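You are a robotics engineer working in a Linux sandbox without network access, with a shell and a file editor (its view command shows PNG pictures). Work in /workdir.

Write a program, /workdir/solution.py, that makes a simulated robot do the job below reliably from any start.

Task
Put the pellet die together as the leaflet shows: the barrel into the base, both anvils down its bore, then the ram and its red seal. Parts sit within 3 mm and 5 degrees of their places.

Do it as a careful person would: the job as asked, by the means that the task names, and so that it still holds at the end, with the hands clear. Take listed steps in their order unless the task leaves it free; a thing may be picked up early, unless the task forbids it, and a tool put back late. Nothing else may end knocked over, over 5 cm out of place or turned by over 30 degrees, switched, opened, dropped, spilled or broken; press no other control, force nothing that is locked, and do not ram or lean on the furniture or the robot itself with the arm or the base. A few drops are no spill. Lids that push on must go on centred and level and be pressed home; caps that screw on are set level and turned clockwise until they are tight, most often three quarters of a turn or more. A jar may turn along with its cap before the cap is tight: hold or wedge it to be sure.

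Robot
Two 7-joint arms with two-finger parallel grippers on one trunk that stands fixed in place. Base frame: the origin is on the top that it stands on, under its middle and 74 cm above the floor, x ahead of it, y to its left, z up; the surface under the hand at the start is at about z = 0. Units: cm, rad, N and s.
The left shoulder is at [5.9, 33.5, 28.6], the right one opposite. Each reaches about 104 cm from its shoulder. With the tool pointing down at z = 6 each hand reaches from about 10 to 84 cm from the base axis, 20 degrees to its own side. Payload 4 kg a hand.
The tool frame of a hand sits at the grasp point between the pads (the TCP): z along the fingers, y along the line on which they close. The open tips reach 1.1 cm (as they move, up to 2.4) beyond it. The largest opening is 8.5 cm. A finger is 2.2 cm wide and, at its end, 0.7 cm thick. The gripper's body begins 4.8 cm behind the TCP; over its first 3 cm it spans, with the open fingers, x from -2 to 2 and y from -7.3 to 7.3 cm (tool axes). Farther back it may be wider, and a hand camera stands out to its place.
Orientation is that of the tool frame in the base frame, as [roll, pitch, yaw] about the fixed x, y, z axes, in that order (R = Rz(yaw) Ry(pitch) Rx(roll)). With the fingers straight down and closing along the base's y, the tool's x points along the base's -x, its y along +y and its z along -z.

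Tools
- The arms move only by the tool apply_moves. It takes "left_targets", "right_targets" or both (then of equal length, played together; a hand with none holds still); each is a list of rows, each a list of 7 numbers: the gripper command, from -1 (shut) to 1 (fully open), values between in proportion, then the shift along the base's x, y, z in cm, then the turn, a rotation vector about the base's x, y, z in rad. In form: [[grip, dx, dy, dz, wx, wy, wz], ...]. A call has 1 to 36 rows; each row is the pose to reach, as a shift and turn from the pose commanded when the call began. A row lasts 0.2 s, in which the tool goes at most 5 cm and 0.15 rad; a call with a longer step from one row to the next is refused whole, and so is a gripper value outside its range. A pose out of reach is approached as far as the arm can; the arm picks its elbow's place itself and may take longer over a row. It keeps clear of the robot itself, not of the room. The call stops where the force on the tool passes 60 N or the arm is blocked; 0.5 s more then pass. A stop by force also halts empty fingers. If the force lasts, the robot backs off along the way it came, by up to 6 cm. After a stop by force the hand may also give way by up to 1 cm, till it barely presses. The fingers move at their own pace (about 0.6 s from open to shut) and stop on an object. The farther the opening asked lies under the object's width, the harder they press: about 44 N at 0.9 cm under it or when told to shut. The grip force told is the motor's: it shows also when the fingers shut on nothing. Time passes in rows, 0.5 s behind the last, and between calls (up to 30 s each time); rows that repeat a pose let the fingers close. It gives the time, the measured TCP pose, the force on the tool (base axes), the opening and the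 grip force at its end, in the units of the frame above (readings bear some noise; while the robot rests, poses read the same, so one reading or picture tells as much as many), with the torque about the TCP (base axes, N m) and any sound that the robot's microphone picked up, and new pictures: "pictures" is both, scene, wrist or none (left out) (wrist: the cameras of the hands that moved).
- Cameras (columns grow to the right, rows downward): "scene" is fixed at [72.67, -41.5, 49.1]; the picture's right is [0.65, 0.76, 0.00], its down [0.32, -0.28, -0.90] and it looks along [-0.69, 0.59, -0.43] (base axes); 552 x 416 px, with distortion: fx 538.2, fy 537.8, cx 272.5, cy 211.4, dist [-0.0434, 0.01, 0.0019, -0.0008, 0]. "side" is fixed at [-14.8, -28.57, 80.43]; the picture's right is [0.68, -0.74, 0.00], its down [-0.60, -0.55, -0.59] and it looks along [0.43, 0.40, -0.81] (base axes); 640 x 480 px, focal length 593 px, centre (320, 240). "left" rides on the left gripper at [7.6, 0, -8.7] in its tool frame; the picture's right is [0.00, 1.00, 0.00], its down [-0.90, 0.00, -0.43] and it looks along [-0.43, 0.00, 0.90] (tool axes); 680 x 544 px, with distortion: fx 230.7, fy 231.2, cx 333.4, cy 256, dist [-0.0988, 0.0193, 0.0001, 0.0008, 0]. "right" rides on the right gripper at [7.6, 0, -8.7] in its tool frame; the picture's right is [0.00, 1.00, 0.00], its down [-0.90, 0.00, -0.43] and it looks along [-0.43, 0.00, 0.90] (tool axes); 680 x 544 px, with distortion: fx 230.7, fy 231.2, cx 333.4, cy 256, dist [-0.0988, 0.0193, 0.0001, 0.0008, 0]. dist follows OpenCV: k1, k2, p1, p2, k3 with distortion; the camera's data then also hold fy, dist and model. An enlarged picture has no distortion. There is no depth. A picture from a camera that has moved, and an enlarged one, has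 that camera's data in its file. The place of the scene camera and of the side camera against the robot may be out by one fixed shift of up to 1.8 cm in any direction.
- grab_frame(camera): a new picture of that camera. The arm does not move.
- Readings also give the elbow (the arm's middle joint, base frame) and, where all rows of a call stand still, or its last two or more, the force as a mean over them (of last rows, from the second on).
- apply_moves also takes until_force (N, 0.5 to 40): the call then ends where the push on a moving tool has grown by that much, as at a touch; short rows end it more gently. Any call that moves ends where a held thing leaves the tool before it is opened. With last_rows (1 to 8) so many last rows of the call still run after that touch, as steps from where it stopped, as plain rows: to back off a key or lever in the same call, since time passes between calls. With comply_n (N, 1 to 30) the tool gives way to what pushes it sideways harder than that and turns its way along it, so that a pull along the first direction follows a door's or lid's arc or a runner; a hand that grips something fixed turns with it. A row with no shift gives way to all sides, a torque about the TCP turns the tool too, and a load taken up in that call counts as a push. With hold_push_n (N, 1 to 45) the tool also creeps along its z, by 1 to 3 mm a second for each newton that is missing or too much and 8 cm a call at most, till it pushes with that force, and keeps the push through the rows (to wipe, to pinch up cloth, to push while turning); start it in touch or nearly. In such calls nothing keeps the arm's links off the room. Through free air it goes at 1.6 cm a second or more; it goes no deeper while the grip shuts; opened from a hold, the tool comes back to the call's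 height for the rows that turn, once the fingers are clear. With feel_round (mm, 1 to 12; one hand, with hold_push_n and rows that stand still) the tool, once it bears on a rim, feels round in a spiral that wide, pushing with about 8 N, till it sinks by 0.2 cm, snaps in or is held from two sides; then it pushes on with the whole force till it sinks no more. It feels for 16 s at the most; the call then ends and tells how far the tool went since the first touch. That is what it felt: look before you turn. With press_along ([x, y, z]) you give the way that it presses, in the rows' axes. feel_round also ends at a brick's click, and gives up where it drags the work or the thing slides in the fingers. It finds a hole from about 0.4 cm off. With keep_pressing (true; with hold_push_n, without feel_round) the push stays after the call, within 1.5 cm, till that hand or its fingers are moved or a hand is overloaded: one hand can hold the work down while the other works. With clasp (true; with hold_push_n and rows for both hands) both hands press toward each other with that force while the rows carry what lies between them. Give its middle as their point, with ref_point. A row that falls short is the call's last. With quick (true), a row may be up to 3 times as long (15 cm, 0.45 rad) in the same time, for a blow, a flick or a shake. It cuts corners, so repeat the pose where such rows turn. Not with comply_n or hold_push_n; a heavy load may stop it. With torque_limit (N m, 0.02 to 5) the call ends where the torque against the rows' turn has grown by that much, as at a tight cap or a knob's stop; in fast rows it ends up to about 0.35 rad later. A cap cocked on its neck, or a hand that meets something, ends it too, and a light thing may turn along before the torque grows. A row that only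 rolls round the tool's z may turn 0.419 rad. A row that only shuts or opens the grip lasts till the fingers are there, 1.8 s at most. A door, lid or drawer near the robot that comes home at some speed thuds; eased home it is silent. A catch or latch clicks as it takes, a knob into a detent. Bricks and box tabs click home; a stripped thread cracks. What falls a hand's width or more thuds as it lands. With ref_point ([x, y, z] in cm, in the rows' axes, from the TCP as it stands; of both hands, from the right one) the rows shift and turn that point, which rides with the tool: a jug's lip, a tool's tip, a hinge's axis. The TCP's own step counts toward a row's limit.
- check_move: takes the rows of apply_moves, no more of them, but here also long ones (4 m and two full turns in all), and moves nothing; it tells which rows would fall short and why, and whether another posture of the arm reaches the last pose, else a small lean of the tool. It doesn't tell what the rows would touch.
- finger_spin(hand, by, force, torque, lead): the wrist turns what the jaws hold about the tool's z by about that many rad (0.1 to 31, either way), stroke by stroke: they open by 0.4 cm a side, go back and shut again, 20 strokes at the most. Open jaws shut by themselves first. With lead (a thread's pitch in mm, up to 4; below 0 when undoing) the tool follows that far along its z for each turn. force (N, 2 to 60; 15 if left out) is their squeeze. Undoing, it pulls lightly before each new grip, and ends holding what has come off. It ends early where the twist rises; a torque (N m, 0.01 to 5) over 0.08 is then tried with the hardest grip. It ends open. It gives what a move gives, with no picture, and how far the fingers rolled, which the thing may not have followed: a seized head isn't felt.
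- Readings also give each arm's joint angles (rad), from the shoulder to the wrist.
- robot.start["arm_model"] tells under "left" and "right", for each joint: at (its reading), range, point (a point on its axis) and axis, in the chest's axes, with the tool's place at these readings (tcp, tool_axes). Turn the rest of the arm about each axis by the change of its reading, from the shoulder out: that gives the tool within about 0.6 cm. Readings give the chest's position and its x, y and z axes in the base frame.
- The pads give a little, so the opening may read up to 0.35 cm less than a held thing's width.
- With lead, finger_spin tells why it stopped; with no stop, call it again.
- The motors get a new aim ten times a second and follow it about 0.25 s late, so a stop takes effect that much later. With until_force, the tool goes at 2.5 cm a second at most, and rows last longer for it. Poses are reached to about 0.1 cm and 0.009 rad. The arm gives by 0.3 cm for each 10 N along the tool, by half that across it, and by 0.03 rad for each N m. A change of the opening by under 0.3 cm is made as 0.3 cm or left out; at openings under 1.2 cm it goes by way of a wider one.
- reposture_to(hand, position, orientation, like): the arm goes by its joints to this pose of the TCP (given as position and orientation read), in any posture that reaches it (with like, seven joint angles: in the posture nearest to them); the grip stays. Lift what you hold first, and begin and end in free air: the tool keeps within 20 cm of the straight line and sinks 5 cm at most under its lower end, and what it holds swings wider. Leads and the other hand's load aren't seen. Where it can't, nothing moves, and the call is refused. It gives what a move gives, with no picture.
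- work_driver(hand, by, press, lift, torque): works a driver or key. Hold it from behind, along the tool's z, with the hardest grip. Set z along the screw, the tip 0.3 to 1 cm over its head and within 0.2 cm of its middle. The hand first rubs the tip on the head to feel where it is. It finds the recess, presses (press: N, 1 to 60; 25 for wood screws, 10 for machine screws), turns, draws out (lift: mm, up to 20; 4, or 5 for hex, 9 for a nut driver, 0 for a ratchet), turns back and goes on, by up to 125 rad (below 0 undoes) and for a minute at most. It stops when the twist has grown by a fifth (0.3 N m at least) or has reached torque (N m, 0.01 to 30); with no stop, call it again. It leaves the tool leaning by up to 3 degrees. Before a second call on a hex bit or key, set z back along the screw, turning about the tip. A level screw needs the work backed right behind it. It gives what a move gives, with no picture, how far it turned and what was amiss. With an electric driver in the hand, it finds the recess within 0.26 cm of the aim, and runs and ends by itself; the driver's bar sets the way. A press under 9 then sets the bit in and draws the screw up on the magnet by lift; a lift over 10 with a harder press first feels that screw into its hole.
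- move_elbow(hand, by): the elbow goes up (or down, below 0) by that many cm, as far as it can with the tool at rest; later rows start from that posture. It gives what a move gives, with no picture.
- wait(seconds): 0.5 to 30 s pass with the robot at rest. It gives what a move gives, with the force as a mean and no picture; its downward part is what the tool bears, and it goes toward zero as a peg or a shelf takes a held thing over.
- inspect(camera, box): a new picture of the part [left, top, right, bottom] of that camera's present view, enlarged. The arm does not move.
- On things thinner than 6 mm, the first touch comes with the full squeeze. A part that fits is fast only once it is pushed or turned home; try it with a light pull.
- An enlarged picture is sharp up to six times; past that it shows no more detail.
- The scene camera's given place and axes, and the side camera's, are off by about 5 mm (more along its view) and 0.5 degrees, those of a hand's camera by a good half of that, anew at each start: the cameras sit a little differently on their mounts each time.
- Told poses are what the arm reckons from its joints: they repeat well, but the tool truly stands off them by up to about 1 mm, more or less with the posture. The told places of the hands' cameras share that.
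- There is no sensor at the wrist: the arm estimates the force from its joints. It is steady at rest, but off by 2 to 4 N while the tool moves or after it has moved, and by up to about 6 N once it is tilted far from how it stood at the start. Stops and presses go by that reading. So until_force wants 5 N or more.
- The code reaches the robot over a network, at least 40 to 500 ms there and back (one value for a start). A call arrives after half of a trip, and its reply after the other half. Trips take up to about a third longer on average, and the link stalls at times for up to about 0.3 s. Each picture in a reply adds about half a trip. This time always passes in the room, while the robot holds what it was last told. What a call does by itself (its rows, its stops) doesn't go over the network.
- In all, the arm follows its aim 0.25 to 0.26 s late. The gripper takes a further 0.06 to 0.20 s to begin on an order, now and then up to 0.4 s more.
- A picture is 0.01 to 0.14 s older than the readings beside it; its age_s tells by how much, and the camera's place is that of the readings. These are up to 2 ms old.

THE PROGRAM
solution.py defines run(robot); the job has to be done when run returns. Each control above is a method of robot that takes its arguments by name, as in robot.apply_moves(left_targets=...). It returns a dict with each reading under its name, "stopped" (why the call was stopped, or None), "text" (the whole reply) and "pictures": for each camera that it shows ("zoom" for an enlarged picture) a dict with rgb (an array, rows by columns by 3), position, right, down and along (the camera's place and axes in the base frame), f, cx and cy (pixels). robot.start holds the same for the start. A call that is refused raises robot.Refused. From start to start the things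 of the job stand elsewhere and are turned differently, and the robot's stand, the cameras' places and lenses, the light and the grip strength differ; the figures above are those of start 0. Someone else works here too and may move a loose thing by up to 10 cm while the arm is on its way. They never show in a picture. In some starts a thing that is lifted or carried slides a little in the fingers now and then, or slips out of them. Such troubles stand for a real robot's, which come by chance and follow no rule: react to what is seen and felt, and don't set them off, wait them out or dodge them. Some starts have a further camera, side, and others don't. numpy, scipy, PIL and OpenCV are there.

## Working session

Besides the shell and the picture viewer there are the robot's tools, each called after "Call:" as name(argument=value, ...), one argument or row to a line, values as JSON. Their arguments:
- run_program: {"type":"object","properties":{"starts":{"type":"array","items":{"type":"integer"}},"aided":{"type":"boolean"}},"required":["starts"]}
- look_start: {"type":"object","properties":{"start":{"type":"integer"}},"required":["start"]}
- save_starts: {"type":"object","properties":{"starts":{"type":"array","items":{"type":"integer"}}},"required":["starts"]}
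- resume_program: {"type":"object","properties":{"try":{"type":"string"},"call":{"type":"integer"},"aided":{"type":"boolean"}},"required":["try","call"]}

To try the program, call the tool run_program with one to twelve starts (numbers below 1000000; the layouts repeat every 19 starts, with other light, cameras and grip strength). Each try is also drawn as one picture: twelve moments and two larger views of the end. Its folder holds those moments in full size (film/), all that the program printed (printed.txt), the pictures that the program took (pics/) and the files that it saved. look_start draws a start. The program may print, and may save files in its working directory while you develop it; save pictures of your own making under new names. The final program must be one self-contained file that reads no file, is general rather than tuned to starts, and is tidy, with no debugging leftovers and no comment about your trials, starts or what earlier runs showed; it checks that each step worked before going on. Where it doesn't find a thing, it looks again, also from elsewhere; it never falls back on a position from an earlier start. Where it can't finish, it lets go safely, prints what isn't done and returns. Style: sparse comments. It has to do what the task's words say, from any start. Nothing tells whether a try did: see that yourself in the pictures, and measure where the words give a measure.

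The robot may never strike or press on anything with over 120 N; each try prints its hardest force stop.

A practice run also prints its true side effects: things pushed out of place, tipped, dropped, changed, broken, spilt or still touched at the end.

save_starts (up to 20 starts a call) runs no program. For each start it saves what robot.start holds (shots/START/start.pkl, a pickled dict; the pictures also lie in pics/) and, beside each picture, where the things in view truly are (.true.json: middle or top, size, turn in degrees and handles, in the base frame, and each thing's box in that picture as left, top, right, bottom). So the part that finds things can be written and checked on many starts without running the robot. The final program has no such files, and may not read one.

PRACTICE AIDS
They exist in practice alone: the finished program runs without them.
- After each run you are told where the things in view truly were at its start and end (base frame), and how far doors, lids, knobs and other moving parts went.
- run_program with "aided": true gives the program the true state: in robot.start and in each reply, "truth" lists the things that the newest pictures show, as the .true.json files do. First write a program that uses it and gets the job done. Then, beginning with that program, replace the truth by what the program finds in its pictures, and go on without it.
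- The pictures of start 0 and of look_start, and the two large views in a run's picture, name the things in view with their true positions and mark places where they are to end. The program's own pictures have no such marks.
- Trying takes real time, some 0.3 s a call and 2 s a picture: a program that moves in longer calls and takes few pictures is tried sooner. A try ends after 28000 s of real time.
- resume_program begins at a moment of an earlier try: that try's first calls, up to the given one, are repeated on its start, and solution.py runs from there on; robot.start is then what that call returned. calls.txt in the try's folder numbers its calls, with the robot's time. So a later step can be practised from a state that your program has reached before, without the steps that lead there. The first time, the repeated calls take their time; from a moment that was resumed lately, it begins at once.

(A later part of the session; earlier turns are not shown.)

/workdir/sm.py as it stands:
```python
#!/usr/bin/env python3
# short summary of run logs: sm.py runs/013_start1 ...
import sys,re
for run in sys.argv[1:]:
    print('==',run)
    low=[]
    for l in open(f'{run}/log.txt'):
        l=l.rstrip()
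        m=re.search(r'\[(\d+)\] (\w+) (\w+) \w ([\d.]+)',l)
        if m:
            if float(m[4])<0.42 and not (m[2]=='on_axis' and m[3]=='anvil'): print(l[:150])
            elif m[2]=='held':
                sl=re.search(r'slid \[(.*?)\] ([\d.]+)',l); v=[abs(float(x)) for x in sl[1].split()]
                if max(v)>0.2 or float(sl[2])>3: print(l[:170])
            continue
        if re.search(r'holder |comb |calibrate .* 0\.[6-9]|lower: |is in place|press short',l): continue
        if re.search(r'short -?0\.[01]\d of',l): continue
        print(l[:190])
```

Call:
run_program(
  starts=[41,42,43,44,45,46,47,48],
  aided=true,
)

```text
start 41: the program ran to its end; ended at 594 s after 342 calls; force stops 0; side effects: none; picture: runs/023_start41/film.png
truly, at the start (base frame, cm): die base middle [24.4, 15.1, 1.2], turned -145.0 degrees; die barrel middle [18.0, -7.7, 2.8], turned -89.0 degrees; die anvil middle [19.8, -3.2, 1.3], turned -125.0 degrees; die anvil middle [14.6, -17.5, 1.3], turned -139.0 degrees; die ram middle [22.8, -18.0, 3.7], turned -99.0 degrees; ram seal middle [15.7, -1.9, 1.0], turned -50.0 degrees; pellet die leaflet middle [48.1, 11.8, 13.3], turned -101.0 degrees; die parts holder middle [21.2, -11.7, 1.2], turned -99.0 degrees; lens wipe box middle [64.0, -36.0, 3.5], turned -97.0 degrees
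truly, at the end (base frame, cm): die base middle [24.4, 15.1, 1.2], turned -145.0 degrees; die barrel middle [23.8, 15.9, 3.6], turned -91.0 degrees; die anvil middle [23.8, 15.9, 2.1], turned -137.0 degrees; die anvil middle [23.8, 15.9, 3.1], turned 133.0 degrees; die ram middle [23.8, 15.9, 6.5], turned -110.0 degrees; ram seal middle [23.8, 16.0, 6.1], turned -66.0 degrees
 39   60s DROP barrel near [18. -8.  9.]
 39   64s Trying the barrel again: the right arm stopped short: stopped: the held thing left the too
 40   66s Trying the barrel again: it slipped from the fingers.
 80  123s DROP anvil near [20. -3.  4.]
 80  126s Trying the anvil again: the right arm stopped short: stopped: the held thing left the tool
 81  127s Trying the anvil again: it slipped from the fingers.
129  202s Trying the anvil again: the fingers missed it.
144  222s Trying the anvil again: no grip reaches it.
191  333s Trying the anvil again: it needs another grip.
219  396s Trying the anvil again: the left arm stopped short: out of reach.
239  421s DROP ram near [23. -9. 14.]
239  424s Trying the ram again: the left arm stopped short: stopped: the held thing left the tool.
240  425s Trying the ram again: it slipped from the fingers.
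277  490s Trying the ram again: the die isn't where it was.
339  594s real 1015 s, cpu 152 s

start 42: the program ran to its end; ended at 927 s after 388 calls; force stops 0; side effects: none; picture: runs/023_start42/film.png
truly, at the start (base frame, cm): die base middle [19.6, 10.6, 1.2], turned 64.0 degrees; die barrel middle [12.6, -7.9, 2.5], turned -146.0 degrees; die anvil middle [23.0, -17.0, 1.3], turned 12.0 degrees; die anvil middle [8.9, -24.7, 0.5], turned 120.0 degrees; die ram middle [22.5, -21.5, 3.7], turned -90.0 degrees; ram seal middle [21.2, -26.5, 0.5], turned 22.0 degrees; pellet die leaflet middle [46.2, 7.3, 13.3], turned -76.0 degrees; die parts holder middle [20.0, -15.5, 1.2], turned -90.0 degrees; lens wipe box middle [64.0, -41.0, 3.5], turned -97.0 degrees
truly, at the end (base frame, cm): die base middle [19.6, 10.6, 1.2], turned 64.0 degrees; die barrel middle [20.5, 10.1, 3.6], turned -122.0 degrees; die anvil middle [20.5, 10.1, 2.1], turned -174.0 degrees; die anvil middle [20.5, 10.2, 3.1], turned 129.0 degrees; die ram middle [20.5, 10.1, 6.5], turned -78.0 degrees; ram seal middle [21.2, -26.5, 0.5], turned 22.0 degrees
 46   79s DROP barrel near [19.  8. 12.]
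 46   82s Trying the barrel again: the left arm stopped short: stopped: the held thing left the tool
 47   84s Trying the barrel again: it slipped from the fingers.
 90  138s DROP anvil near [21.  3. 12.]
 90  142s Trying the anvil again: the left arm stopped short: stopped: the held thing left the tool.
 91  144s Trying the anvil again: it slipped from the fingers.
126  212s Trying the anvil again: it needs another grip.
191  300s DROP ram near [21.  8. 14.]
191  306s Trying the ram again: the left arm stopped short: stopped: the held thing left the tool.
192  307s Trying the ram again: it slipped from the fingers.
225  400s Trying the ram again: no grip reaches it.
Traceback (most recent call last):
  File "solution.py", line 1850, in run
    job.assemble()
    ~~~~~~~~~~~~^^
  File "solution.py", line 1831, in assemble
    self.step(thing)
    ~~~~~~~~~^^^^^^^
  File "solution.py", line 1811, in step
    self.find([thing])
    ~~~~~~~~~^^^^^^^^^
  File "solution.py", line 1460, in find
    raise Unfinished(f"the {lacking[0]} wasn't found")
<run_path>.Unfinished: the ram wasn't found
382  907s Stopped: the ram wasn't found. Not in place: ram, seal.
385  927s real 1496 s, cpu 451 s

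start 43: the program ran to its end; ended at 511 s after 309 calls; force stops 0; side effects: none; picture: runs/023_start43/film.png
truly, at the start (base frame, cm): die base middle [17.7, 22.4, 1.2], turned -132.0 degrees; die barrel middle [26.7, -8.2, 2.8], turned 133.0 degrees; die anvil middle [18.9, -11.0, 1.3], turned 38.0 degrees; die anvil middle [8.1, -17.1, 0.5], turned -170.0 degrees; die ram middle [22.1, -15.0, 3.7], turned -100.0 degrees; ram seal middle [23.5, 5.0, 0.5], turned 63.0 degrees; pellet die leaflet middle [43.8, 25.7, 13.3], turned -83.0 degrees; die parts holder middle [20.7, -8.7, 1.2], turned -100.0 degrees
truly, at the end (base frame, cm): die base middle [17.7, 22.4, 1.2], turned -132.0 degrees; die barrel middle [17.0, 23.1, 3.6], turned -117.0 degrees; die anvil middle [17.0, 23.1, 2.1], turned -66.0 degrees; die anvil middle [17.0, 23.1, 3.1], turned 116.0 degrees; die ram middle [17.0, 23.1, 6.5], turned 142.0 degrees; ram seal middle [17.0, 23.2, 6.1], turned -99.0 degrees; pellet die leaflet middle [43.8, 25.7, 13.3], turned -83.0 degrees
 56   97s DROP barrel near [18. 21. 12.]
 56  102s Trying the barrel again: the right arm stopped short: stopped: the held thing left the too
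 57  104s Trying the barrel again: it slipped from the fingers.
144  245s Trying the anvil again: it needs another grip.
182  292s DROP ram near [17. 18. 14.]
182  297s Trying the ram again: the right arm stopped short: stopped: the held thing left the tool.
183  299s Trying the ram again: it slipped from the fingers.
233  385s DROP seal near [21. 12. 14.]
233  388s Trying the seal again: the right arm stopped short: stopped: the held thing left the tool.
235  394s Trying the seal again: it slipped from the fingers.
257  429s Trying the seal again: it slipped from the fingers.
306  511s real 900 s, cpu 125 s

start 44: the program ran to its end; ended at 400 s after 268 calls; force stops 0; side effects: none; picture: runs/023_start44/film.png
truly, at the start (base frame, cm): die base middle [10.2, 8.5, 1.2], turned -83.0 degrees; die barrel middle [13.9, -6.1, 2.8], turned -137.0 degrees; die anvil middle [11.4, -11.7, 1.3], turned 15.0 degrees; die anvil middle [5.5, -20.8, 0.5], turned -49.0 degrees; die ram middle [18.8, -15.5, 3.7], turned -91.0 degrees; ram seal middle [21.2, -9.9, 1.3], turned -18.0 degrees; pellet die leaflet middle [45.5, 13.5, 13.3], turned -94.0 degrees; lens wipe box middle [59.0, -36.0, 3.5], turned -97.0 degrees; die parts holder middle [16.4, -9.5, 1.2], turned -91.0 degrees
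truly, at the end (base frame, cm): die base middle [10.2, 8.5, 1.2], turned -83.0 degrees; die barrel middle [9.2, 8.4, 3.6], turned 144.0 degrees; die anvil middle [9.2, 8.4, 3.1], turned 10.0 degrees; die anvil middle [9.2, 8.4, 2.1], turned 101.0 degrees; die ram middle [9.2, 8.4, 6.5], turned 177.0 degrees; ram seal middle [9.2, 8.4, 6.1], turned -31.0 degrees
 42   60s DROP barrel near [10.  6. 21.]
 42   66s Trying the barrel again: the right arm stopped short: stopped: the held thing left the too
 43   68s Trying the barrel again: it slipped from the fingers.
 91  138s DROP anvil near [  7. -15.  16.]
 91  141s Trying the anvil again: the left arm stopped short: stopped: the held thing left the tool.
 92  143s Trying the anvil again: it slipped from the fingers.
165  233s DROP ram near [11.  3. 18.]
165  237s Trying the ram again: the left arm stopped short: stopped: the held thing left the tool.
166  238s Trying the ram again: it slipped from the fingers.
216  316s DROP seal near [19. -6. 14.]
216  318s Trying the seal again: the left arm stopped short: stopped: the held thing left the tool.
218  324s Trying the seal again: it slipped from the fingers.
264  400s real 684 s, cpu 85 s

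start 45: the program ran to its end; ended at 488 s after 270 calls; force stops 0; side effects: none; picture: runs/023_start45/film.png
truly, at the start (base frame, cm): die base middle [14.0, 20.9, 1.2], turned -21.0 degrees; die barrel middle [11.4, 4.8, 2.5], turned -78.0 degrees; die anvil middle [9.9, -0.8, 1.3], turned 134.0 degrees; die anvil middle [10.3, -8.7, 1.3], turned 178.0 degrees; die ram middle [17.5, -11.5, 3.7], turned -90.0 degrees; ram seal middle [17.1, -16.2, 0.5], turned -148.0 degrees; pellet die leaflet middle [37.3, 21.0, 13.3], turned -76.0 degrees; label tape roll middle [59.0, 69.0, 1.0], turned -90.0 degrees; die parts holder middle [15.0, -5.5, 1.2], turned -90.0 degrees
truly, at the end (base frame, cm): die base middle [14.0, 20.9, 1.2], turned -21.0 degrees; die barrel middle [13.7, 20.0, 3.6], turned 71.0 degrees; die anvil middle [13.7, 20.0, 2.1], turned 141.0 degrees; die anvil middle [13.7, 20.0, 3.1], turned 91.0 degrees; die ram middle [13.7, 20.0, 6.5], turned -64.0 degrees; ram seal middle [13.7, 20.0, 6.1], turned 45.0 degrees; pellet die leaflet middle [37.3, 21.0, 13.3], turned -76.0 degrees
 39   61s DROP barrel near [13. 17. 12.]
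 39   65s Trying the barrel again: the right arm stopped short: stopped: the held thing left the too
 40   67s Trying the barrel again: it slipped from the fingers.
 66  128s Trying the barrel again: it isn't where it was.
167  304s DROP ram near [14. 10. 14.]
167  308s Trying the ram again: the right arm stopped short: stopped: the held thing left the tool.
168  310s Trying the ram again: it slipped from the fingers.
219  400s DROP seal near [15.  9. 14.]
219  405s Trying the seal again: the right arm stopped short: stopped: the held thing left the tool.
221  411s Trying the seal again: it slipped from the fingers.
267  488s real 838 s, cpu 126 s

start 46: the program ran to its end; ended at 867 s after 360 calls; force stops 0; side effects: none; picture: runs/023_start46/film.png
truly, at the start (base frame, cm): die base middle [23.9, 13.5, 1.2], turned 80.0 degrees; die barrel middle [27.1, -9.7, 2.5], turned -128.0 degrees; die anvil middle [13.1, -8.1, 0.5], turned 127.0 degrees; die anvil middle [14.7, -21.4, 0.5], turned -179.0 degrees; die ram middle [22.5, -16.5, 3.7], turned -90.0 degrees; ram seal middle [19.2, -21.2, 0.5], turned -1.0 degrees; pellet die leaflet middle [48.9, 2.7, 13.3], turned -77.0 degrees; die parts holder middle [20.0, -10.5, 1.2], turned -90.0 degrees; lens wipe box middle [64.0, -36.0, 3.5], turned -97.0 degrees
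truly, at the end (base frame, cm): die base middle [23.9, 13.5, 1.2], turned 80.0 degrees; die barrel middle [24.9, 13.3, 3.6], turned -104.0 degrees; die anvil middle [25.0, 13.3, 3.1], turned 134.0 degrees; die anvil middle [25.0, 13.3, 2.1], turned -153.0 degrees; die ram middle [41.0, -10.0, 0.6], turned 19.0 degrees; ram seal middle [19.2, -21.2, 0.5], turned -1.0 degrees
 39   62s DROP barrel near [ 28. -10.   8.]
 39   66s Trying the barrel again: the right arm stopped short: stopped: the held thing left the too
 40   67s Trying the barrel again: it slipped from the fingers.
 87  147s DROP anvil near [ 15. -21.  10.]
 87  151s Trying the anvil again: the left arm stopped short: stopped: the held thing left the tool.
 88  153s Trying the anvil again: it slipped from the fingers.
156  250s DROP ram near [ 22. -17.  13.]
156  254s Trying the ram again: the left arm stopped short: stopped: the held thing left the tool.
157  256s Trying the ram again: it slipped from the fingers.
Traceback (most recent call last):
  File "solution.py", line 1850, in run
    job.assemble()
    ~~~~~~~~~~~~^^
  File "solution.py", line 1831, in assemble
    self.step(thing)
    ~~~~~~~~~^^^^^^^
  File "solution.py", line 1811, in step
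    self.find([thing])
    ~~~~~~~~~^^^^^^^^^
  File "solution.py", line 1460, in find
    raise Unfinished(f"the {lacking[0]} wasn't found")
<run_path>.Unfinished: the ram wasn't found
353  853s Stopped: the ram wasn't found. Not in place: ram, seal.
357  867s real 1355 s, cpu 368 s

start 47: the program ran to its end; ended at 724 s after 357 calls; force stops 0; side effects: none; picture: runs/023_start47/film.png
truly, at the start (base frame, cm): die base middle [24.6, 12.8, 1.2], turned -91.0 degrees; die barrel middle [21.2, -6.4, 2.8], turned -83.0 degrees; die anvil middle [20.4, -14.1, 1.3], turned -175.0 degrees; die anvil middle [6.1, -19.3, 0.5], turned 126.0 degrees; die ram middle [23.4, -17.7, 3.7], turned -83.0 degrees; ram seal middle [15.6, -4.5, 1.3], turned 168.0 degrees; pellet die leaflet middle [47.8, 15.8, 13.3], turned -69.0 degrees; lens wipe box middle [64.0, -36.0, 3.5], turned -97.0 degrees
truly, at the end (base frame, cm): die base middle [24.6, 12.8, 1.2], turned -91.0 degrees; die barrel middle [23.6, 12.8, 3.6], turned -131.0 degrees; die anvil middle [23.5, 12.8, 2.1], turned -162.0 degrees; die anvil middle [23.5, 12.8, 3.1], turned 150.0 degrees; die ram middle [23.6, 12.8, 6.5], turned -59.0 degrees; ram seal middle [23.6, 12.8, 6.1], turned -162.0 degrees
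 37   64s DROP barrel near [21. -6.  6.]
 37   67s Trying the barrel again: the left arm stopped short: stopped: the held thing left the tool
 38   69s Trying the barrel again: it slipped from the fingers.
 57   99s Trying the barrel again: the left arm stopped short: stopped in row 8 (left hand): the hel
 58  101s Trying the barrel again: it slipped from the fingers.
 83  162s Trying the barrel again: the left arm stopped short: stopped in row 13 (left hand): the he
 84  164s Trying the barrel again: it slipped from the fingers.
115  292s Trying the barrel again: the left arm stopped short: stopped in row 5 (left hand): the for
161  365s Trying the anvil again: the left arm stopped short: stopped in row 5 (left hand): the held
162  367s Trying the anvil again: it slipped from the fingers.
181  404s Trying the anvil again: it isn't where it was.
202  437s DROP anvil near [23. -5. 12.]
202  441s Trying the anvil again: the right arm stopped short: stopped: the held thing left the tool
203  442s Trying the anvil again: it slipped from the fingers.
285  616s DROP ram near [ 24. -18.   9.]
285  619s Trying the ram again: the left arm stopped short: stopped: the held thing left the tool.
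286  621s Trying the ram again: it slipped from the fingers.
354  724s real 1232 s, cpu 278 s

start 48: the program ran to its end; ended at 536 s after 322 calls; force stops 0; side effects: none; picture: runs/023_start48/film.png
truly, at the start (base frame, cm): die base middle [40.0, -9.2, 1.2], turned 147.0 degrees; die barrel middle [49.8, 12.6, 2.8], turned 23.0 degrees; die anvil middle [51.5, 4.5, 0.5], turned -30.0 degrees; die anvil middle [65.8, 18.1, 1.3], turned 26.0 degrees; die ram middle [59.4, 20.5, 3.7], turned 45.0 degrees; ram seal middle [58.0, 7.3, 1.3], turned -106.0 degrees; die parts holder middle [56.9, 14.5, 1.2], turned 45.0 degrees; pellet die leaflet middle [25.3, 14.7, 13.3], turned 36.0 degrees
truly, at the end (base frame, cm): die base middle [40.0, -9.2, 1.2], turned 147.0 degrees; die barrel middle [40.6, -8.4, 3.6], turned -82.0 degrees; die anvil middle [40.6, -8.4, 3.1], turned -55.0 degrees; die anvil middle [40.6, -8.4, 2.1], turned 51.0 degrees; die ram middle [40.6, -8.4, 6.5], turned 121.0 degrees; ram seal middle [40.6, -8.3, 6.1], turned 53.0 degrees; lens wipe box middle [43.9, 63.6, 3.5], turned 38.0 degrees
 40   58s DROP barrel near [42. -5. 12.]
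 40   63s Trying the barrel again: the left arm stopped short: stopped: the held thing left the tool
 41   64s Trying the barrel again: it slipped from the fingers.
 96  162s DROP anvil near [60. 11. 12.]
 96  165s Trying the anvil again: the left arm stopped short: stopped: the held thing left the tool.
 97  166s Trying the anvil again: it slipped from the fingers.
139  254s Trying the anvil again: it needs another grip.
201  330s DROP ram near [57. 17. 14.]
201  333s Trying the ram again: the left arm stopped short: stopped: the held thing left the tool.
202  335s Trying the ram again: it slipped from the fingers.
217  364s Trying the ram again: it isn't where it was.
272  458s DROP seal near [46. -3. 14.]
272  461s Trying the seal again: the right arm stopped short: stopped: the held thing left the tool.
274  467s Trying the seal again: it slipped from the fingers.
318  536s real 924 s, cpu 159 s
```

```bash
cd /workdir && python3 sm.py runs/023_start42 | sed -n '/DROP ram/,$p' | head -120
```

```text
191  300s DROP ram near [21.  8. 14.]
191  306s   STOPPED stopped: the held thing left the tool
191  306s Trying the ram again: the left arm stopped short: stopped: the held thing left the tool.
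192  307s Trying the ram again: it slipped from the fingers.
192  307s   look 0 at [20. 12.  1.] for ['ram']
202  311s   look 1 at [  2. -12.   1.] for ['ram']
207  362s    [47] examine ram l 0.13 [ 20.96 -21.68   3.7 ] tilt 0.0 40px/cm  ERR [  0.46 -31.78  -2.8 ] t0
213  362s    [48] examine ram l 0.26 [37.99 -1.08  2.9 ] tilt 0.0 30px/cm  ERR [ 17.49 -11.18  -3.6 ] t0
213  362s   look 2 at [29. 32.  1.] for ['ram']
225  400s    [49] examine ram l 0.39 [23.24 -5.85  0.65] tilt 89.9 29px/cm  ERR [  2.74 -15.95  -5.85] t0
225  400s Trying the ram again: no grip reaches it.
225  400s   look 0 at [24. -6.  1.] for ['ram']
231  436s    [50] examine ram l 0.00 [ 22.6  -21.69   3.7 ] tilt 0.0 12px/cm  ERR [  2.1  -31.79  -2.8 ] t0
234  436s   look 1 at [ 11. -20.   1.] for ['ram']
238  464s    [51] examine ram l 0.09 [ 22.71 -21.59   3.7 ] tilt 0.0 45px/cm  ERR [  2.21 -31.69  -2.8 ] t0
244  464s   look 2 at [22. 19.  1.] for ['ram']
253  511s   look 3 at [  0. -37.   1.] for ['ram']
263  564s   look 4 at [-2.  5.  1.] for ['ram']
275  597s   look 5 at [65.  4.  1.] for ['ram']
283  623s   look 6 at [34. 37.  1.] for ['ram']
293  653s   look 7 at [ 37. -54.   1.] for ['ram']
302  670s    [52] examine ram r 0.23 [ 24.33 -51.75   2.9 ] tilt 0.0 43px/cm  ERR [  3.83 -61.85  -3.6 ] t0
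303  670s    [53] examine ram r 0.30 [ 16.24 -50.93   2.9 ] tilt 0.0 38px/cm  ERR [ -4.26 -61.03  -3.6 ] t0
307  670s    [54] examine ram r 0.24 [ 24.33 -51.74   2.9 ] tilt 0.0 42px/cm  ERR [  3.83 -61.84  -3.6 ] t0
308  670s    [55] examine ram r 0.31 [ 16.94 -51.     2.9 ] tilt 0.0 39px/cm  ERR [ -3.56 -61.1   -3.6 ] t0
309  670s   look 8 at [24. -4.  1.] for ['ram']
313  699s    [56] examine ram r 0.10 [ 22.2  -21.33   3.7 ] tilt 0.0 41px/cm  ERR [  1.7  -31.43  -2.8 ] t0
318  699s    [57] examine ram r 0.22 [  8.88 -28.24   0.65] tilt 90.0 33px/cm  ERR [-11.62 -38.34  -5.85] t0
318  699s   look 9 at [30. 16.  1.] for ['ram']
323  732s    [58] examine ram r 0.37 [19.83  9.73  5.3 ] tilt 0.0 46px/cm  ERR [-0.67 -0.37 -1.2 ] t0
326  732s   look 10 at [ 69. -20.   1.] for ['ram']
336  769s   look 11 at [  0. -47.   1.] for ['ram']
343  795s   look 12 at [ 8. 47.  1.] for ['ram']
356  834s    [59] examine ram l 0.14 [ 4.84 37.99  0.67] tilt 89.7 43px/cm  ERR [-15.66  27.89  -5.83] t0
356  834s   look 13 at [ -5. -26.   1.] for ['ram']
364  870s    [60] examine ram l 0.10 [ 21.76 -21.49   3.7 ] tilt 0.0 40px/cm  ERR [  1.26 -31.59  -2.8 ] t0
368  870s   look 14 at [33. 18.  1.] for ['ram']
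374  900s   look 15 at [43. 60.  1.] for ['ram']
382  907s Stopped: the ram wasn't found. Not in place: ram, seal.
385  927s real 1496 s, cpu 451 s
```

```bash
cd /workdir && sed -n '/DROP ram/,$p' runs/023_start46/log.txt | grep -v holder | cut -c1-170 | head -120
```

```text
156  250s DROP ram near [ 22. -17.  13.]
156  254s   STOPPED stopped: the held thing left the tool
156  254s Trying the ram again: the left arm stopped short: stopped: the held thing left the tool.
157  256s Trying the ram again: it slipped from the fingers.
157  256s   look 0 at [ 22. -16.   1.] for ['ram']
162  260s    [42] examine ram l 0.17 [ 22.48 -16.58   3.7 ] tilt 0.0 49px/cm  ERR [-18.52  -6.58   3.1 ] t90
167  260s   look 1 at [ 40. -20.   1.] for ['ram']
171  292s    [43] examine ram l 0.30 [ 23.14 -16.11   3.7 ] tilt 0.0 41px/cm  ERR [-17.86  -6.11   3.1 ] t90
177  292s     comb ram [ 40.5 -10.6   0.7] 0.40 fallen True
178  292s    [44] examine ram l 0.61 [ 41.06 -10.36   0.81] tilt 86.7 44px/cm  ERR [ 0.06 -0.36  0.21] t90
178  292s   look 2 at [-3. -8.  1.] for ['ram']
185  339s    [45] examine ram l 0.14 [ 21.24 -16.86   3.7 ] tilt 0.0 42px/cm  ERR [-19.76  -6.86   3.1 ] t90
190  339s   look 3 at [  7. -43.   1.] for ['ram']
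204  395s     comb ram [ 20.3 -69.3   2.9] 0.31 fallen False
205  395s    [46] examine ram r 0.32 [ 20.21 -69.14   2.9 ] tilt 0.0 36px/cm  ERR [-20.79 -59.14   2.3 ] t90
205  395s     comb ram [ 20.9 -70.4   2.9] 0.31 fallen False
206  395s    [47] examine ram r 0.33 [ 20.69 -70.06   2.9 ] tilt 0.0 35px/cm  ERR [-20.31 -60.06   2.3 ] t90
206  395s   look 4 at [-3.  8.  1.] for ['ram']
207  395s   check: right hand would fall short: row 10, 11, 12, 13, 14 (row 10: the arm would meet the robot's body; short by 2.0 cm and 0.908 rad; another posture of the
208  395s   check: right hand would fall short: row 10, 11, 12, 13 (row 10: the arm would meet the robot's body; short by 2.2 cm and 0.855 rad; another posture of the arm
222  442s   look 5 at [ 62. -24.   1.] for ['ram']
233  482s     comb ram [ 57.7 -57.    2.9] 0.32 fallen False
234  482s    [48] examine ram r 0.32 [ 57.85 -55.94   2.9 ] tilt 0.0 34px/cm  ERR [ 16.85 -45.94   2.3 ] t90
236  482s   look 6 at [36. 27.  1.] for ['ram']
249  519s   look 7 at [67.  9.  1.] for ['ram']
257  549s   look 8 at [ 20. -24.   1.] for ['ram']
257  549s   no route
257  549s   retrace 44
269  595s    [49] examine ram r 0.14 [ 21.69 -18.     3.7 ] tilt 0.0 48px/cm  ERR [-19.31  -8.     3.1 ] t90
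271  595s     comb ram [ 28.8 -56.1   2.9] 0.32 fallen False
272  595s    [50] examine ram r 0.31 [ 28.85 -56.13   2.9 ] tilt 0.0 31px/cm  ERR [-12.15 -46.13   2.3 ] t90
276  595s     comb ram [ 17.3 -19.9   0.7] 0.32 fallen True
277  595s    [51] examine ram r 0.23 [ 16.93 -19.62   1.46] tilt 89.7 47px/cm  ERR [-24.07  -9.62   0.86] t90
277  595s     comb ram [ 14.  -16.8   1.5] 0.30 fallen True
278  595s    [52] examine ram r 0.13 [ 13.97 -16.81   1.52] tilt 88.2 47px/cm  ERR [-27.03  -6.81   0.92] t90
278  595s   look 9 at [ 3. -6.  1.] for ['ram']
283  640s    [53] examine ram r 0.13 [ 22.36 -17.12   3.7 ] tilt 0.0 45px/cm  ERR [-18.64  -7.12   3.1 ] t90
289  640s   look 10 at [ 73. -10.   1.] for ['ram']
297  689s     comb ram [ 64.7 -50.8   2.9] 0.31 fallen False
298  689s    [54] examine ram r 0.26 [ 64.66 -50.83   2.9 ] tilt 0.0 30px/cm  ERR [ 23.66 -40.83   2.3 ] t90
300  689s   look 11 at [ 8. 44.  1.] for ['ram']
300  689s   no route
300  689s   retrace 66
315  746s   look 12 at [37.  3.  1.] for ['ram']
322  779s   look 13 at [  0. -43.   1.] for ['ram']
331  803s     comb ram [  1.5 -50.1   2.9] 0.30 fallen False
332  803s    [55] examine ram r 0.30 [  1.28 -49.84   2.9 ] tilt 0.0 53px/cm  ERR [-39.72 -39.84   2.3 ] t90
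333  803s   look 14 at [ 47. -66.   1.] for ['ram']
340  821s     comb ram [ 26.2 -56.    2.9] 0.30 fallen False
341  821s    [56] examine ram r 0.30 [ 26.27 -56.08   2.9 ] tilt 0.0 37px/cm  ERR [-14.73 -46.08   2.3 ] t90
341  821s     comb ram [ 51.  -60.1   0.7] 0.32 fallen True
342  821s    [57] examine ram r 0.21 [ 51.12 -60.03   0.66] tilt 89.7 44px/cm  ERR [ 10.12 -50.03   0.06] t90
342  821s   look 15 at [35. 14.  1.] for ['ram']
353  853s Stopped: the ram wasn't found. Not in place: ram, seal.
357  867s real 1355 s, cpu 368 s
```

```bash
cd /workdir && python3 sm.py runs/023_start47 | head -80; python3 sm.py runs/023_start41 | sed -n '/DROP anvil/,$p' | head -80
```

```text
== runs/023_start47
 27   31s   pick barrel with left cost 0.1 tilt 0.00 lean 0.00 open 5.6 twist -1.9 at [21.2 -6.3  2.8] t0
 37   64s DROP barrel near [21. -6.  6.]
 37   67s   STOPPED stopped: the held thing left the tool
 37   67s Trying the barrel again: the left arm stopped short: stopped: the held thing left the tool.
 38   69s Trying the barrel again: it slipped from the fingers.
 38   69s   look 0 at [22. -6.  1.] for ['barrel']
 44   74s   pick barrel with left cost 0.1 tilt 0.00 lean 0.00 open 5.6 twist -1.9 at [21.2 -8.1  2.8] t0
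 57   99s   STOPPED stopped in row 8 (left hand): the held thing left the tool; the commanded pose is now the measured one
 57   99s Trying the barrel again: the left arm stopped short: stopped in row 8 (left hand): the held thing left the tool; the commanded pose is now the measured one.
 58  101s Trying the barrel again: it slipped from the fingers.
 58  101s   look 0 at [22.  6.  1.] for ['barrel']
 63  106s    [13] examine barrel l 0.14 [23.21 11.66  4.02] tilt 13.8 48px/cm  ERR [-0.79  6.96  2.02] t90
 70  106s   pick barrel with left cost 6.6 tilt 0.71 lean 0.85 open 5.6 twist -0.7 at [24.   4.7  2. ] t90
 83  162s   STOPPED stopped in row 13 (left hand): the held thing left the tool; the commanded pose is now the measured one
 83  162s Trying the barrel again: the left arm stopped short: stopped in row 13 (left hand): the held thing left the tool; the commanded pose is now the measured one.
 84  164s Trying the barrel again: it slipped from the fingers.
 84  164s   look 0 at [24.  9.  1.] for ['barrel']
 89  168s    [18] examine barrel l 0.11 [23.65 12.58  3.6 ] tilt 0.0 48px/cm  ERR [-6.35 28.88  1.6 ] t90
 93  168s   look 1 at [ 17. -12.   1.] for ['barrel']
 97  221s    [19] examine barrel l 0.15 [ 28.2  -16.35   2.5 ] tilt 17.6 44px/cm  ERR [-1.8  -0.05  0.5 ] t90
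103  221s   no route
107  267s   no route
107  267s   no route
107  267s   no route
107  267s   no route
107  267s   no route
107  267s   no route
108  267s   pick barrel with left cost 12.0 tilt 0.88 lean 0.70 open 5.6 twist 1.8 at [ 30.1 -16.3   2. ] t90
115  292s Trying the barrel again: the left arm stopped short: stopped in row 5 (left hand): the force on the tool changed by as much as was asked; the commanded pose now lies on the row's l
116  292s   pick barrel with left cost 6.7 tilt 0.72 lean 0.85 open 5.6 twist 0.9 at [ 30.  -16.1   2. ] t90
134  324s    [27] held barrel l 0.70 [23.58 12.69  5.88] tilt 12.9 81px/cm slid [ 0.24  0.01 -0.1 ] 13.1  ERR [ 0.18  0.19 -0.12] t164
142  336s    [31] held barrel l 0.73 [23.7  12.85  3.58] tilt 0.7 85px/cm slid [-0.01  0.01  0.5 ] 1.4  ERR [ 0.1   0.05 -0.02] t180
147  342s   pick anvil with left cost 1.6 tilt 0.00 lean 0.00 open 3.0 twist -2.1 at [ 20.3 -14.1   1.3] t0
161  365s   STOPPED stopped in row 5 (left hand): the held thing left the tool; the commanded pose is now the measured one
161  365s Trying the anvil again: the left arm stopped short: stopped in row 5 (left hand): the held thing left the tool; the commanded pose is now the measured one.
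162  367s Trying the anvil again: it slipped from the fingers.
162  367s   look 0 at [ 20. -14.   1.] for ['anvil']
174  389s   pick anvil with right cost 20.5 tilt 0.59 lean 1.00 open 2.0 twist 1.0 at [ 21.2 -14.5   1.5] t89
181  404s    [38] examine anvil r 0.07 [ 21.42 -14.97   1.45] tilt 89.9 76px/cm  ERR [-0.68 -9.37 -0.05] t90
181  404s Trying the anvil again: it isn't where it was.
181  404s   look 0 at [ 22. -14.   1.] for ['anvil']
188  412s   pick anvil with right cost 9.2 tilt 0.87 lean 0.70 open 3.0 twist 2.0 at [22.  -5.7  1.5] t90
202  437s DROP anvil near [23. -5. 12.]
202  441s   STOPPED stopped: the held thing left the tool
202  441s Trying the anvil again: the right arm stopped short: stopped: the held thing left the tool.
203  442s Trying the anvil again: it slipped from the fingers.
203  442s   look 0 at [22. -4.  1.] for ['anvil']
209  447s    [43] examine anvil r 0.20 [ 14.97 -10.65   1.3 ] tilt 0.0 42px/cm  ERR [8.87 8.65 0.8 ] t0
211  447s    [44] examine anvil r 0.19 [ 14.97 -10.65   1.3 ] tilt 0.0 42px/cm  ERR [8.87 8.65 0.8 ] t0
212  447s    [45] examine anvil r 0.20 [ 14.97 -10.65   1.3 ] tilt 0.0 42px/cm  ERR [8.87 8.65 0.8 ] t0
214  447s    [46] examine anvil r 0.23 [  6.24 -19.32   0.65] tilt 89.7 37px/cm  ERR [ 0.14 -0.02  0.15] t0
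217  447s    [47] examine anvil r 0.19 [ 14.98 -10.65   1.3 ] tilt 0.0 42px/cm  ERR [8.88 8.65 0.8 ] t0
218  447s    [48] examine anvil r 0.19 [ 15.05 -11.2    1.3 ] tilt 0.0 42px/cm  ERR [8.95 8.1  0.8 ] t0
218  447s   look 1 at [22. 16.  1.] for ['anvil']
224  506s   pick anvil with right cost 1.5 tilt 0.00 lean 0.00 open 3.0 twist 1.0 at [15.4 13.6  0.5] t0
251  559s   no route
251  559s   no route
251  559s   no route
251  559s   no route
251  559s   no route
251  559s   no route
251  559s   no route
251  559s   no route
252  559s   pick anvil with left cost 2.7 tilt 0.15 lean 0.15 open 3.0 twist 2.0 at [  6.  -19.2   0.5] t0
276  601s   pick ram with left cost 0.0 tilt 0.00 lean 0.00 open 3.0 twist 1.5 at [ 23.3 -17.7   3.7] t0
285  616s DROP ram near [ 24. -18.   9.]
285  619s   STOPPED stopped: the held thing left the tool
285  619s Trying the ram again: the left arm stopped short: stopped: the held thing left the tool.
286  621s Trying the ram again: it slipped from the fingers.
286  621s   look 0 at [ 24. -18.   1.] for ['ram']
292  625s   pick ram with left cost 0.0 tilt 0.00 lean 0.00 open 3.0 twist 1.8 at [ 23.6 -17.5   3.7] t0
315  659s   pick seal with left cost 1.3 tilt 0.00 lean 0.00 open 4.2 twist 1.8 at [15.6 -4.4  1.3] t0
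354  724s real 1232 s, cpu 278 s
 80  123s DROP anvil near [20. -3.  4.]
 80  126s   STOPPED stopped: the held thing left the tool
 80  126s Trying the anvil again: the right arm stopped short: stopped: the held thing left the tool.
 81  127s Trying the anvil again: it slipped from the fingers.
 81  127s   look 0 at [20. -4.  1.] for ['anvil']
 88  132s   pick anvil with right cost 1.5 tilt 0.00 lean 0.00 open 3.0 twist 1.5 at [19.8 -3.2  1.3] t0
117  179s   pick anvil with left cost 2.4 tilt 0.00 lean 0.00 open 3.0 twist 0.1 at [ 14.5 -17.5   1.3] t0
121  191s   calibrate left 0.21 [0. 0. 0.]
129  202s Trying the anvil again: the fingers missed it.
129  202s   look 0 at [ 14. -18.   1.] for ['anvil']
136  207s   check: left hand would fall short: row 13, 14, 15, 16, 17, 18, 19, 20, 21, 22, 23, 24, 25, 26, 27 (row 13: the arm would meet the robot's body; short by 1.2 cm and 0.175 rad; ano
137  207s   check: left hand would fall short: row 8, 9, 10, 11, 12, 13, 14, 15, 16, 17, 18, 19, 20, 21, 22, 24 (row 8: the arm would meet the robot's body; short by 1.6 cm and 0.227 rad; an
138  207s   check: left hand would fall short: row 14, 15, 16, 17, 18, 19, 20, 21, 22, 23, 24, 25, 26, 27 (row 14: the arm would meet the robot's body; short by 0.7 cm and 0.14 rad; another 
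143  222s   check: right hand would fall short: row 21, 22, 23, 24, 25, 26 (row 21: joint 1 at its end (1 is at the shoulder); short by 1.8 cm and 0.454 rad; another posture of the arm reach
144  222s   check: left hand would fall short: row 10, 11, 12, 13, 14, 15, 16, 17, 18, 19, 20, 21, 22, 24, 25, 26 (row 10: the arm would meet the robot's body; short by 7.2 cm and 0.105 rad;
144  222s Trying the anvil again: no grip reaches it.
144  222s   look 0 at [ 14. -18.   1.] for ['anvil']
152  237s    [33] examine anvil r 0.26 [16.31 -9.06  1.3 ] tilt 0.0 44px/cm  ERR [3.01 8.74 0.7 ] t90
153  237s    [34] examine anvil r 0.26 [ 16.31 -10.91   1.45] tilt 89.9 45px/cm  ERR [3.01 6.89 0.85] t90
155  237s    [35] examine anvil r 0.29 [ 16.31 -10.92   1.45] tilt 89.9 45px/cm  ERR [3.01 6.88 0.85] t90
156  237s    [36] examine anvil r 0.26 [16.31 -9.06  1.3 ] tilt 0.0 43px/cm  ERR [3.01 8.74 0.7 ] t90
159  237s    [37] examine anvil r 0.29 [ 16.31 -10.92   1.45] tilt 89.9 45px/cm  ERR [3.01 6.88 0.85] t90
160  237s    [38] examine anvil r 0.28 [ 16.31 -10.93   1.45] tilt 89.9 44px/cm  ERR [3.01 6.87 0.85] t90
167  281s   pick anvil with left cost 9.2 tilt 0.86 lean 0.70 open 3.0 twist 1.8 at [ 13.2 -17.8   0.7] t89
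170  293s   calibrate left 0.20 [0. 0. 0.]
178  305s    [42] held anvil l 0.18 [ 13.47 -18.27   2.43] tilt 78.1 99px/cm slid [-0.27  0.01  0.  ] 12.0  ERR [ 0.17  0.03 -0.17] t90
186  319s    [44] held anvil l 0.16 [24.74  5.27  1.85] tilt 17.5 100px/cm slid [ 0.07  0.   -0.18] 17.4  ERR [ 0.04 -0.13 -0.35] t4
189  327s    [45] held anvil l 0.14 [24.67  5.36  0.71] tilt 17.5 100px/cm slid [ 0.07  0.   -0.2 ] 17.4  ERR [ 0.07 -0.14 -0.39] t4
191  333s Trying the anvil again: it needs another grip.
192  333s   pick anvil with left cost 1.3 tilt 0.00 lean 0.00 open 3.0 twist -0.1 at [24.6  5.4  0.9] t0
195  340s   calibrate left 0.19 [0. 0. 0.]
203  350s    [48] held anvil l 0.03 [24.71  4.63  2.53] tilt 1.0 103px/cm slid [ 0.01  0.   -0.01] 0.0  ERR [ 0.11 -0.17 -0.07] t1
209  358s    [50] held anvil l 0.03 [23.66 15.97  7.68] tilt 0.0 103px/cm slid [ 0.02 -0.   -0.01] 0.0  ERR [ 0.16 -0.13 -0.02] t1
212  363s    [52] held anvil l 0.19 [23.77 15.35  5.37] tilt 12.3 90px/cm slid [-0.06 -0.   -2.01] 12.5  ERR [ 0.17 -0.05 -2.03] t1
215  370s    [53] held anvil l 0.03 [23.65 15.41  6.06] tilt 0.7 103px/cm slid [ 0.01 -0.   -0.02] 0.0  ERR [ 0.25 -0.09 -0.04] t0
216  390s   feel: clock: 389.7
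left_position: [23.7, 15.64, 8.22]
left_orientation: [-3.119, -0.004, -0.782]
left_contact_force: [9.7, -3.2, 7.3]
left_mean force: [-0.09, 1.7, 8.63]
left_wrist_torque: [0.11, -0.3, 0.01]
left_opening: 1.29
left_gripper_force: 33.8
left_joint angles: [-0.033, 0.642, -1.168, 2.424, 1.023, 0.73, -1.154]
left_elbow: [30.7, 34.68, 62.61]
right_position: [33.26, -51.6, 37.59]
right_orient
217  390s    [54] held anvil l 0.02 [23.79 15.7   5.77] tilt 1.3 103px/cm slid [ 0.01 -0.   -0.01] 0.0  ERR [ 0.29 -0.2  -0.13] t5
219  396s Trying the anvil again: the left arm stopped short: out of reach.
225  400s   pick ram with left cost 0.0 tilt 0.00 lean 0.00 open 3.0 twist 0.5 at [ 22.7 -17.9   3.7] t0
228  408s   calibrate left 0.20 [0. 0. 0.]
236  416s    [59] held ram l 0.04 [ 22.89 -18.48   7.77] tilt 0.8 78px/cm slid [-0.02 -0.    0.02] 0.0  ERR [ 0.29 -0.18  0.07] t1
239  421s DROP ram near [23. -9. 14.]
239  424s   STOPPED stopped: the held thing left the tool
239  424s Trying the ram again: the left arm stopped short: stopped: the held thing left the tool.
240  425s Trying the ram again: it slipped from the fingers.
240  425s   look 0 at [23. -6.  1.] for ['ram']
245  429s    [60] examine ram l 0.06 [ 22.87 -18.71   3.7 ] tilt 0.0 48px/cm  ERR [ -0.03 -13.41   2.3 ] t90
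251  429s   no route
254  456s   no route
254  456s   no route
254  456s   no route
255  456s   pick ram with right cost 14.5 tilt 0.42 lean 1.15 open 2.0 twist 0.3 at [23.  -5.9  1.5] t90
274  490s    [66] examine base r 0.12 [23.9 15.4  1.2] tilt 0.0 57px/cm  ERR [ 0.08 -0.42  0.  ] t0
277  490s Trying the ram again: the die isn't where it was.
278  490s   look 0 at [24. 16.  1.] for ['base']
296  522s   pick seal with right cost 4.2 tilt 0.10 lean 0.45 open 4.2 twist -1.5 at [15.7 -2.   1. ] t21
307  542s   STOPPED stopped in row 2 (right hand): the held thing left the tool; the commanded pose is now the measured one
339  594s real 1015 s, cpu 152 s
```

```bash
cd /workdir && grep -n "calibrate" runs/023_start41/log.txt; grep -h "calibrate" runs/022_start*/log.txt runs/023_start*/log.txt | awk '{print $4,$5,$6,$7,$8,$9}' | sort -k2 | head -30; ls runs/023_start41/pics | head -30; cat mont.py; cat ds.py lg.py
```

```text
5:  3    3s   calibrate left 0.23 [0. 0. 0.]
7:  8   10s   calibrate right 0.90 [0.1  0.05 0.01]
73:121  191s   calibrate left 0.21 [0. 0. 0.]
105:170  293s   calibrate left 0.20 [0. 0. 0.]
118:195  340s   calibrate left 0.19 [0. 0. 0.]
148:228  408s   calibrate left 0.20 [0. 0. 0.]
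left 0.19 [0. 0. 0.] 
left 0.20 [0. 0. 0.] 
left 0.20 [0. 0. 0.] 
left 0.21 [0. 0. 0.] 
left 0.23 [0. 0. 0.] 
left 0.77 [-0.22 -0.19 -0.08] 
left 0.79 [ 0.01 0.26 -0.42]
left 0.79 [-0.23 0.2 0. ]
left 0.82 [ 0.02 0.16 -0.1
left 0.83 [ 0.04 0.38 -0.22]
right 0.83 [-0.08 0.21 -0.32] 
left 0.84 [ 0. -0.1 0.06]
right 0.87 [ 0.14 -0.19 -0.11]
left 0.87 [ 0.2 -0.32 -0.22]
left 0.87 [-0.13 0.08 0.45] 
right 0.87 [0.3 0.18 0.15] 
left 0.88 [ 0.19 -0.25 -0.15]
right 0.88 [-0.43 -0.14 0.25] 
left 0.89 [0.09 0.28 0.23] 
right 0.90 [-0.06 0.14 0.48] 
right 0.90 [-0.21 -0.14 -0.2 ]
left 0.90 [-0.22 -0.11 0.03] 
right 0.90 [0.1 0.05 0.01] 
right 0.91 [ 0.03 0.35 -0.4
right 0.91 [ 0.1 -0.14 -0.66]
right 0.91 [ 0.12 -0.02 0.24]
left 0.91 [ 0.18 0.04 -0.77]
right 0.91 [-0.02 0.02 -0.18] 
left 0.91 [-0.04 -0.38 0.03] 
right 0.91 [0.1 0.07 0.32] 
000_left.json
000_left.png
000_right.json
000_right.png
000_scene.json
000_scene.png
000_side.json
000_side.png
003_zoom.json
003_zoom.png
006_left.json
006_left.png
009_zoom.json
009_zoom.png
012_right.json
012_right.png
022_right.json
022_right.png
023_zoom.json
023_zoom.png
024_zoom.json
024_zoom.png
025_zoom.json
025_zoom.png
027_zoom.json
027_zoom.png
028_zoom.json
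028_zoom.png
029_zoom.json
029_zoom.png
import sys, cv2, numpy as np
def mont(files, out, cols=3, w=600, label=True):
    ims=[]
    for f in files:
        m=cv2.imread(f) if isinstance(f,str) else f
        h=int(w*0.8); s=min(w/m.shape[1],h/m.shape[0])
        m=cv2.resize(m,None,fx=s,fy=s,interpolation=cv2.INTER_AREA if s<1 else cv2.INTER_CUBIC)
        o=np.zeros((h,w,3),np.uint8); o[:min(h,m.shape[0]),:min(w,m.shape[1])]=m[:h,:w]
        if label and isinstance(f,str): cv2.putText(o,f.split('/')[-1][:-4],(4,16),0,0.5,(0,255,255),1)
        ims.append(o)
    while len(ims)%cols: ims.append(ims[0]*0)
    cv2.imwrite(out,np.vstack([np.hstack(ims[i:i+cols]) for i in range(0,len(ims),cols)]))
if __name__=='__main__':
    mont(sys.argv[4:],sys.argv[1],int(sys.argv[2]),int(sys.argv[3]))
import lg,sol,numpy as np,glob,cv2,re
from sol import *
P={p.name:p for p in (BASE,BARREL,ANVIL,RAM,SEAL)}
def notes(pat,tags=('examine',),parts=('anvil',)):
    for run in sorted(glob.glob(pat)):
        try: D=lg.dev(run)
        except Exception: continue
        errs={}
        for l in open((glob.glob(run+'/log.txt')+[run+'/printed.txt'])[0]):
            m=re.search(r'\[(\d+)\] \w+ \w+ \w [\d.]+.*ERR \[(.*?)\] t(\d+)',l)
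            if m: errs[int(m[1])]=(np.array([float(x) for x in m[2].split()]),int(m[3]))
        for n in D['notes']:
            if n['tag'] in tags and n['part'] in parts:
                n['run']=run; n['err'],n['ttilt']=errs.get(n['k'],(None,None)); yield n
from builtins import print
import json,cv2,numpy as np,pickle,glob
import sol
def pic(run,name):
    j=json.load(open(f'{run}/pics/{name}.json')); p={k:(np.array(v) if isinstance(v,list) else v) for k,v in j.items()}
    p['rgb']=cv2.imread(f'{run}/pics/{name}.png')[:,:,::-1].copy(); return p
def dev(run): return pickle.load(open(f'{run}/dev.pkl','rb'))
def note_view(n):
    p=dict(n['picture']); p['rgb']=cv2.imdecode(p['rgb'],1); return sol.View(p,n['frame'])
def draw(view,shape,at,screens=(),text=''):
    m=view.rgb[:,:,::-1].copy()
    for u in sol.visible_edges(view,shape,at,screens,72)[1]: cv2.circle(m,(int(u[0]*16),int(u[1]*16)),14,(0,255,0),-1,cv2.LINE_AA,4)
    cv2.putText(m,text,(5,30),0,1,(0,255,255),2); return m
def files(run):
    D=dev(run); fs=sorted((f.split('/')[-1][:-4] for f in glob.glob(f'{run}/pics/*.png') if '/000_' not in f),key=lambda s:int(s.split('_')[0]))
    ns=[n for n,name,kw,r in D['log'] if name in ('inspect','grab_frame')]
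    return dict(zip(ns,fs))
```

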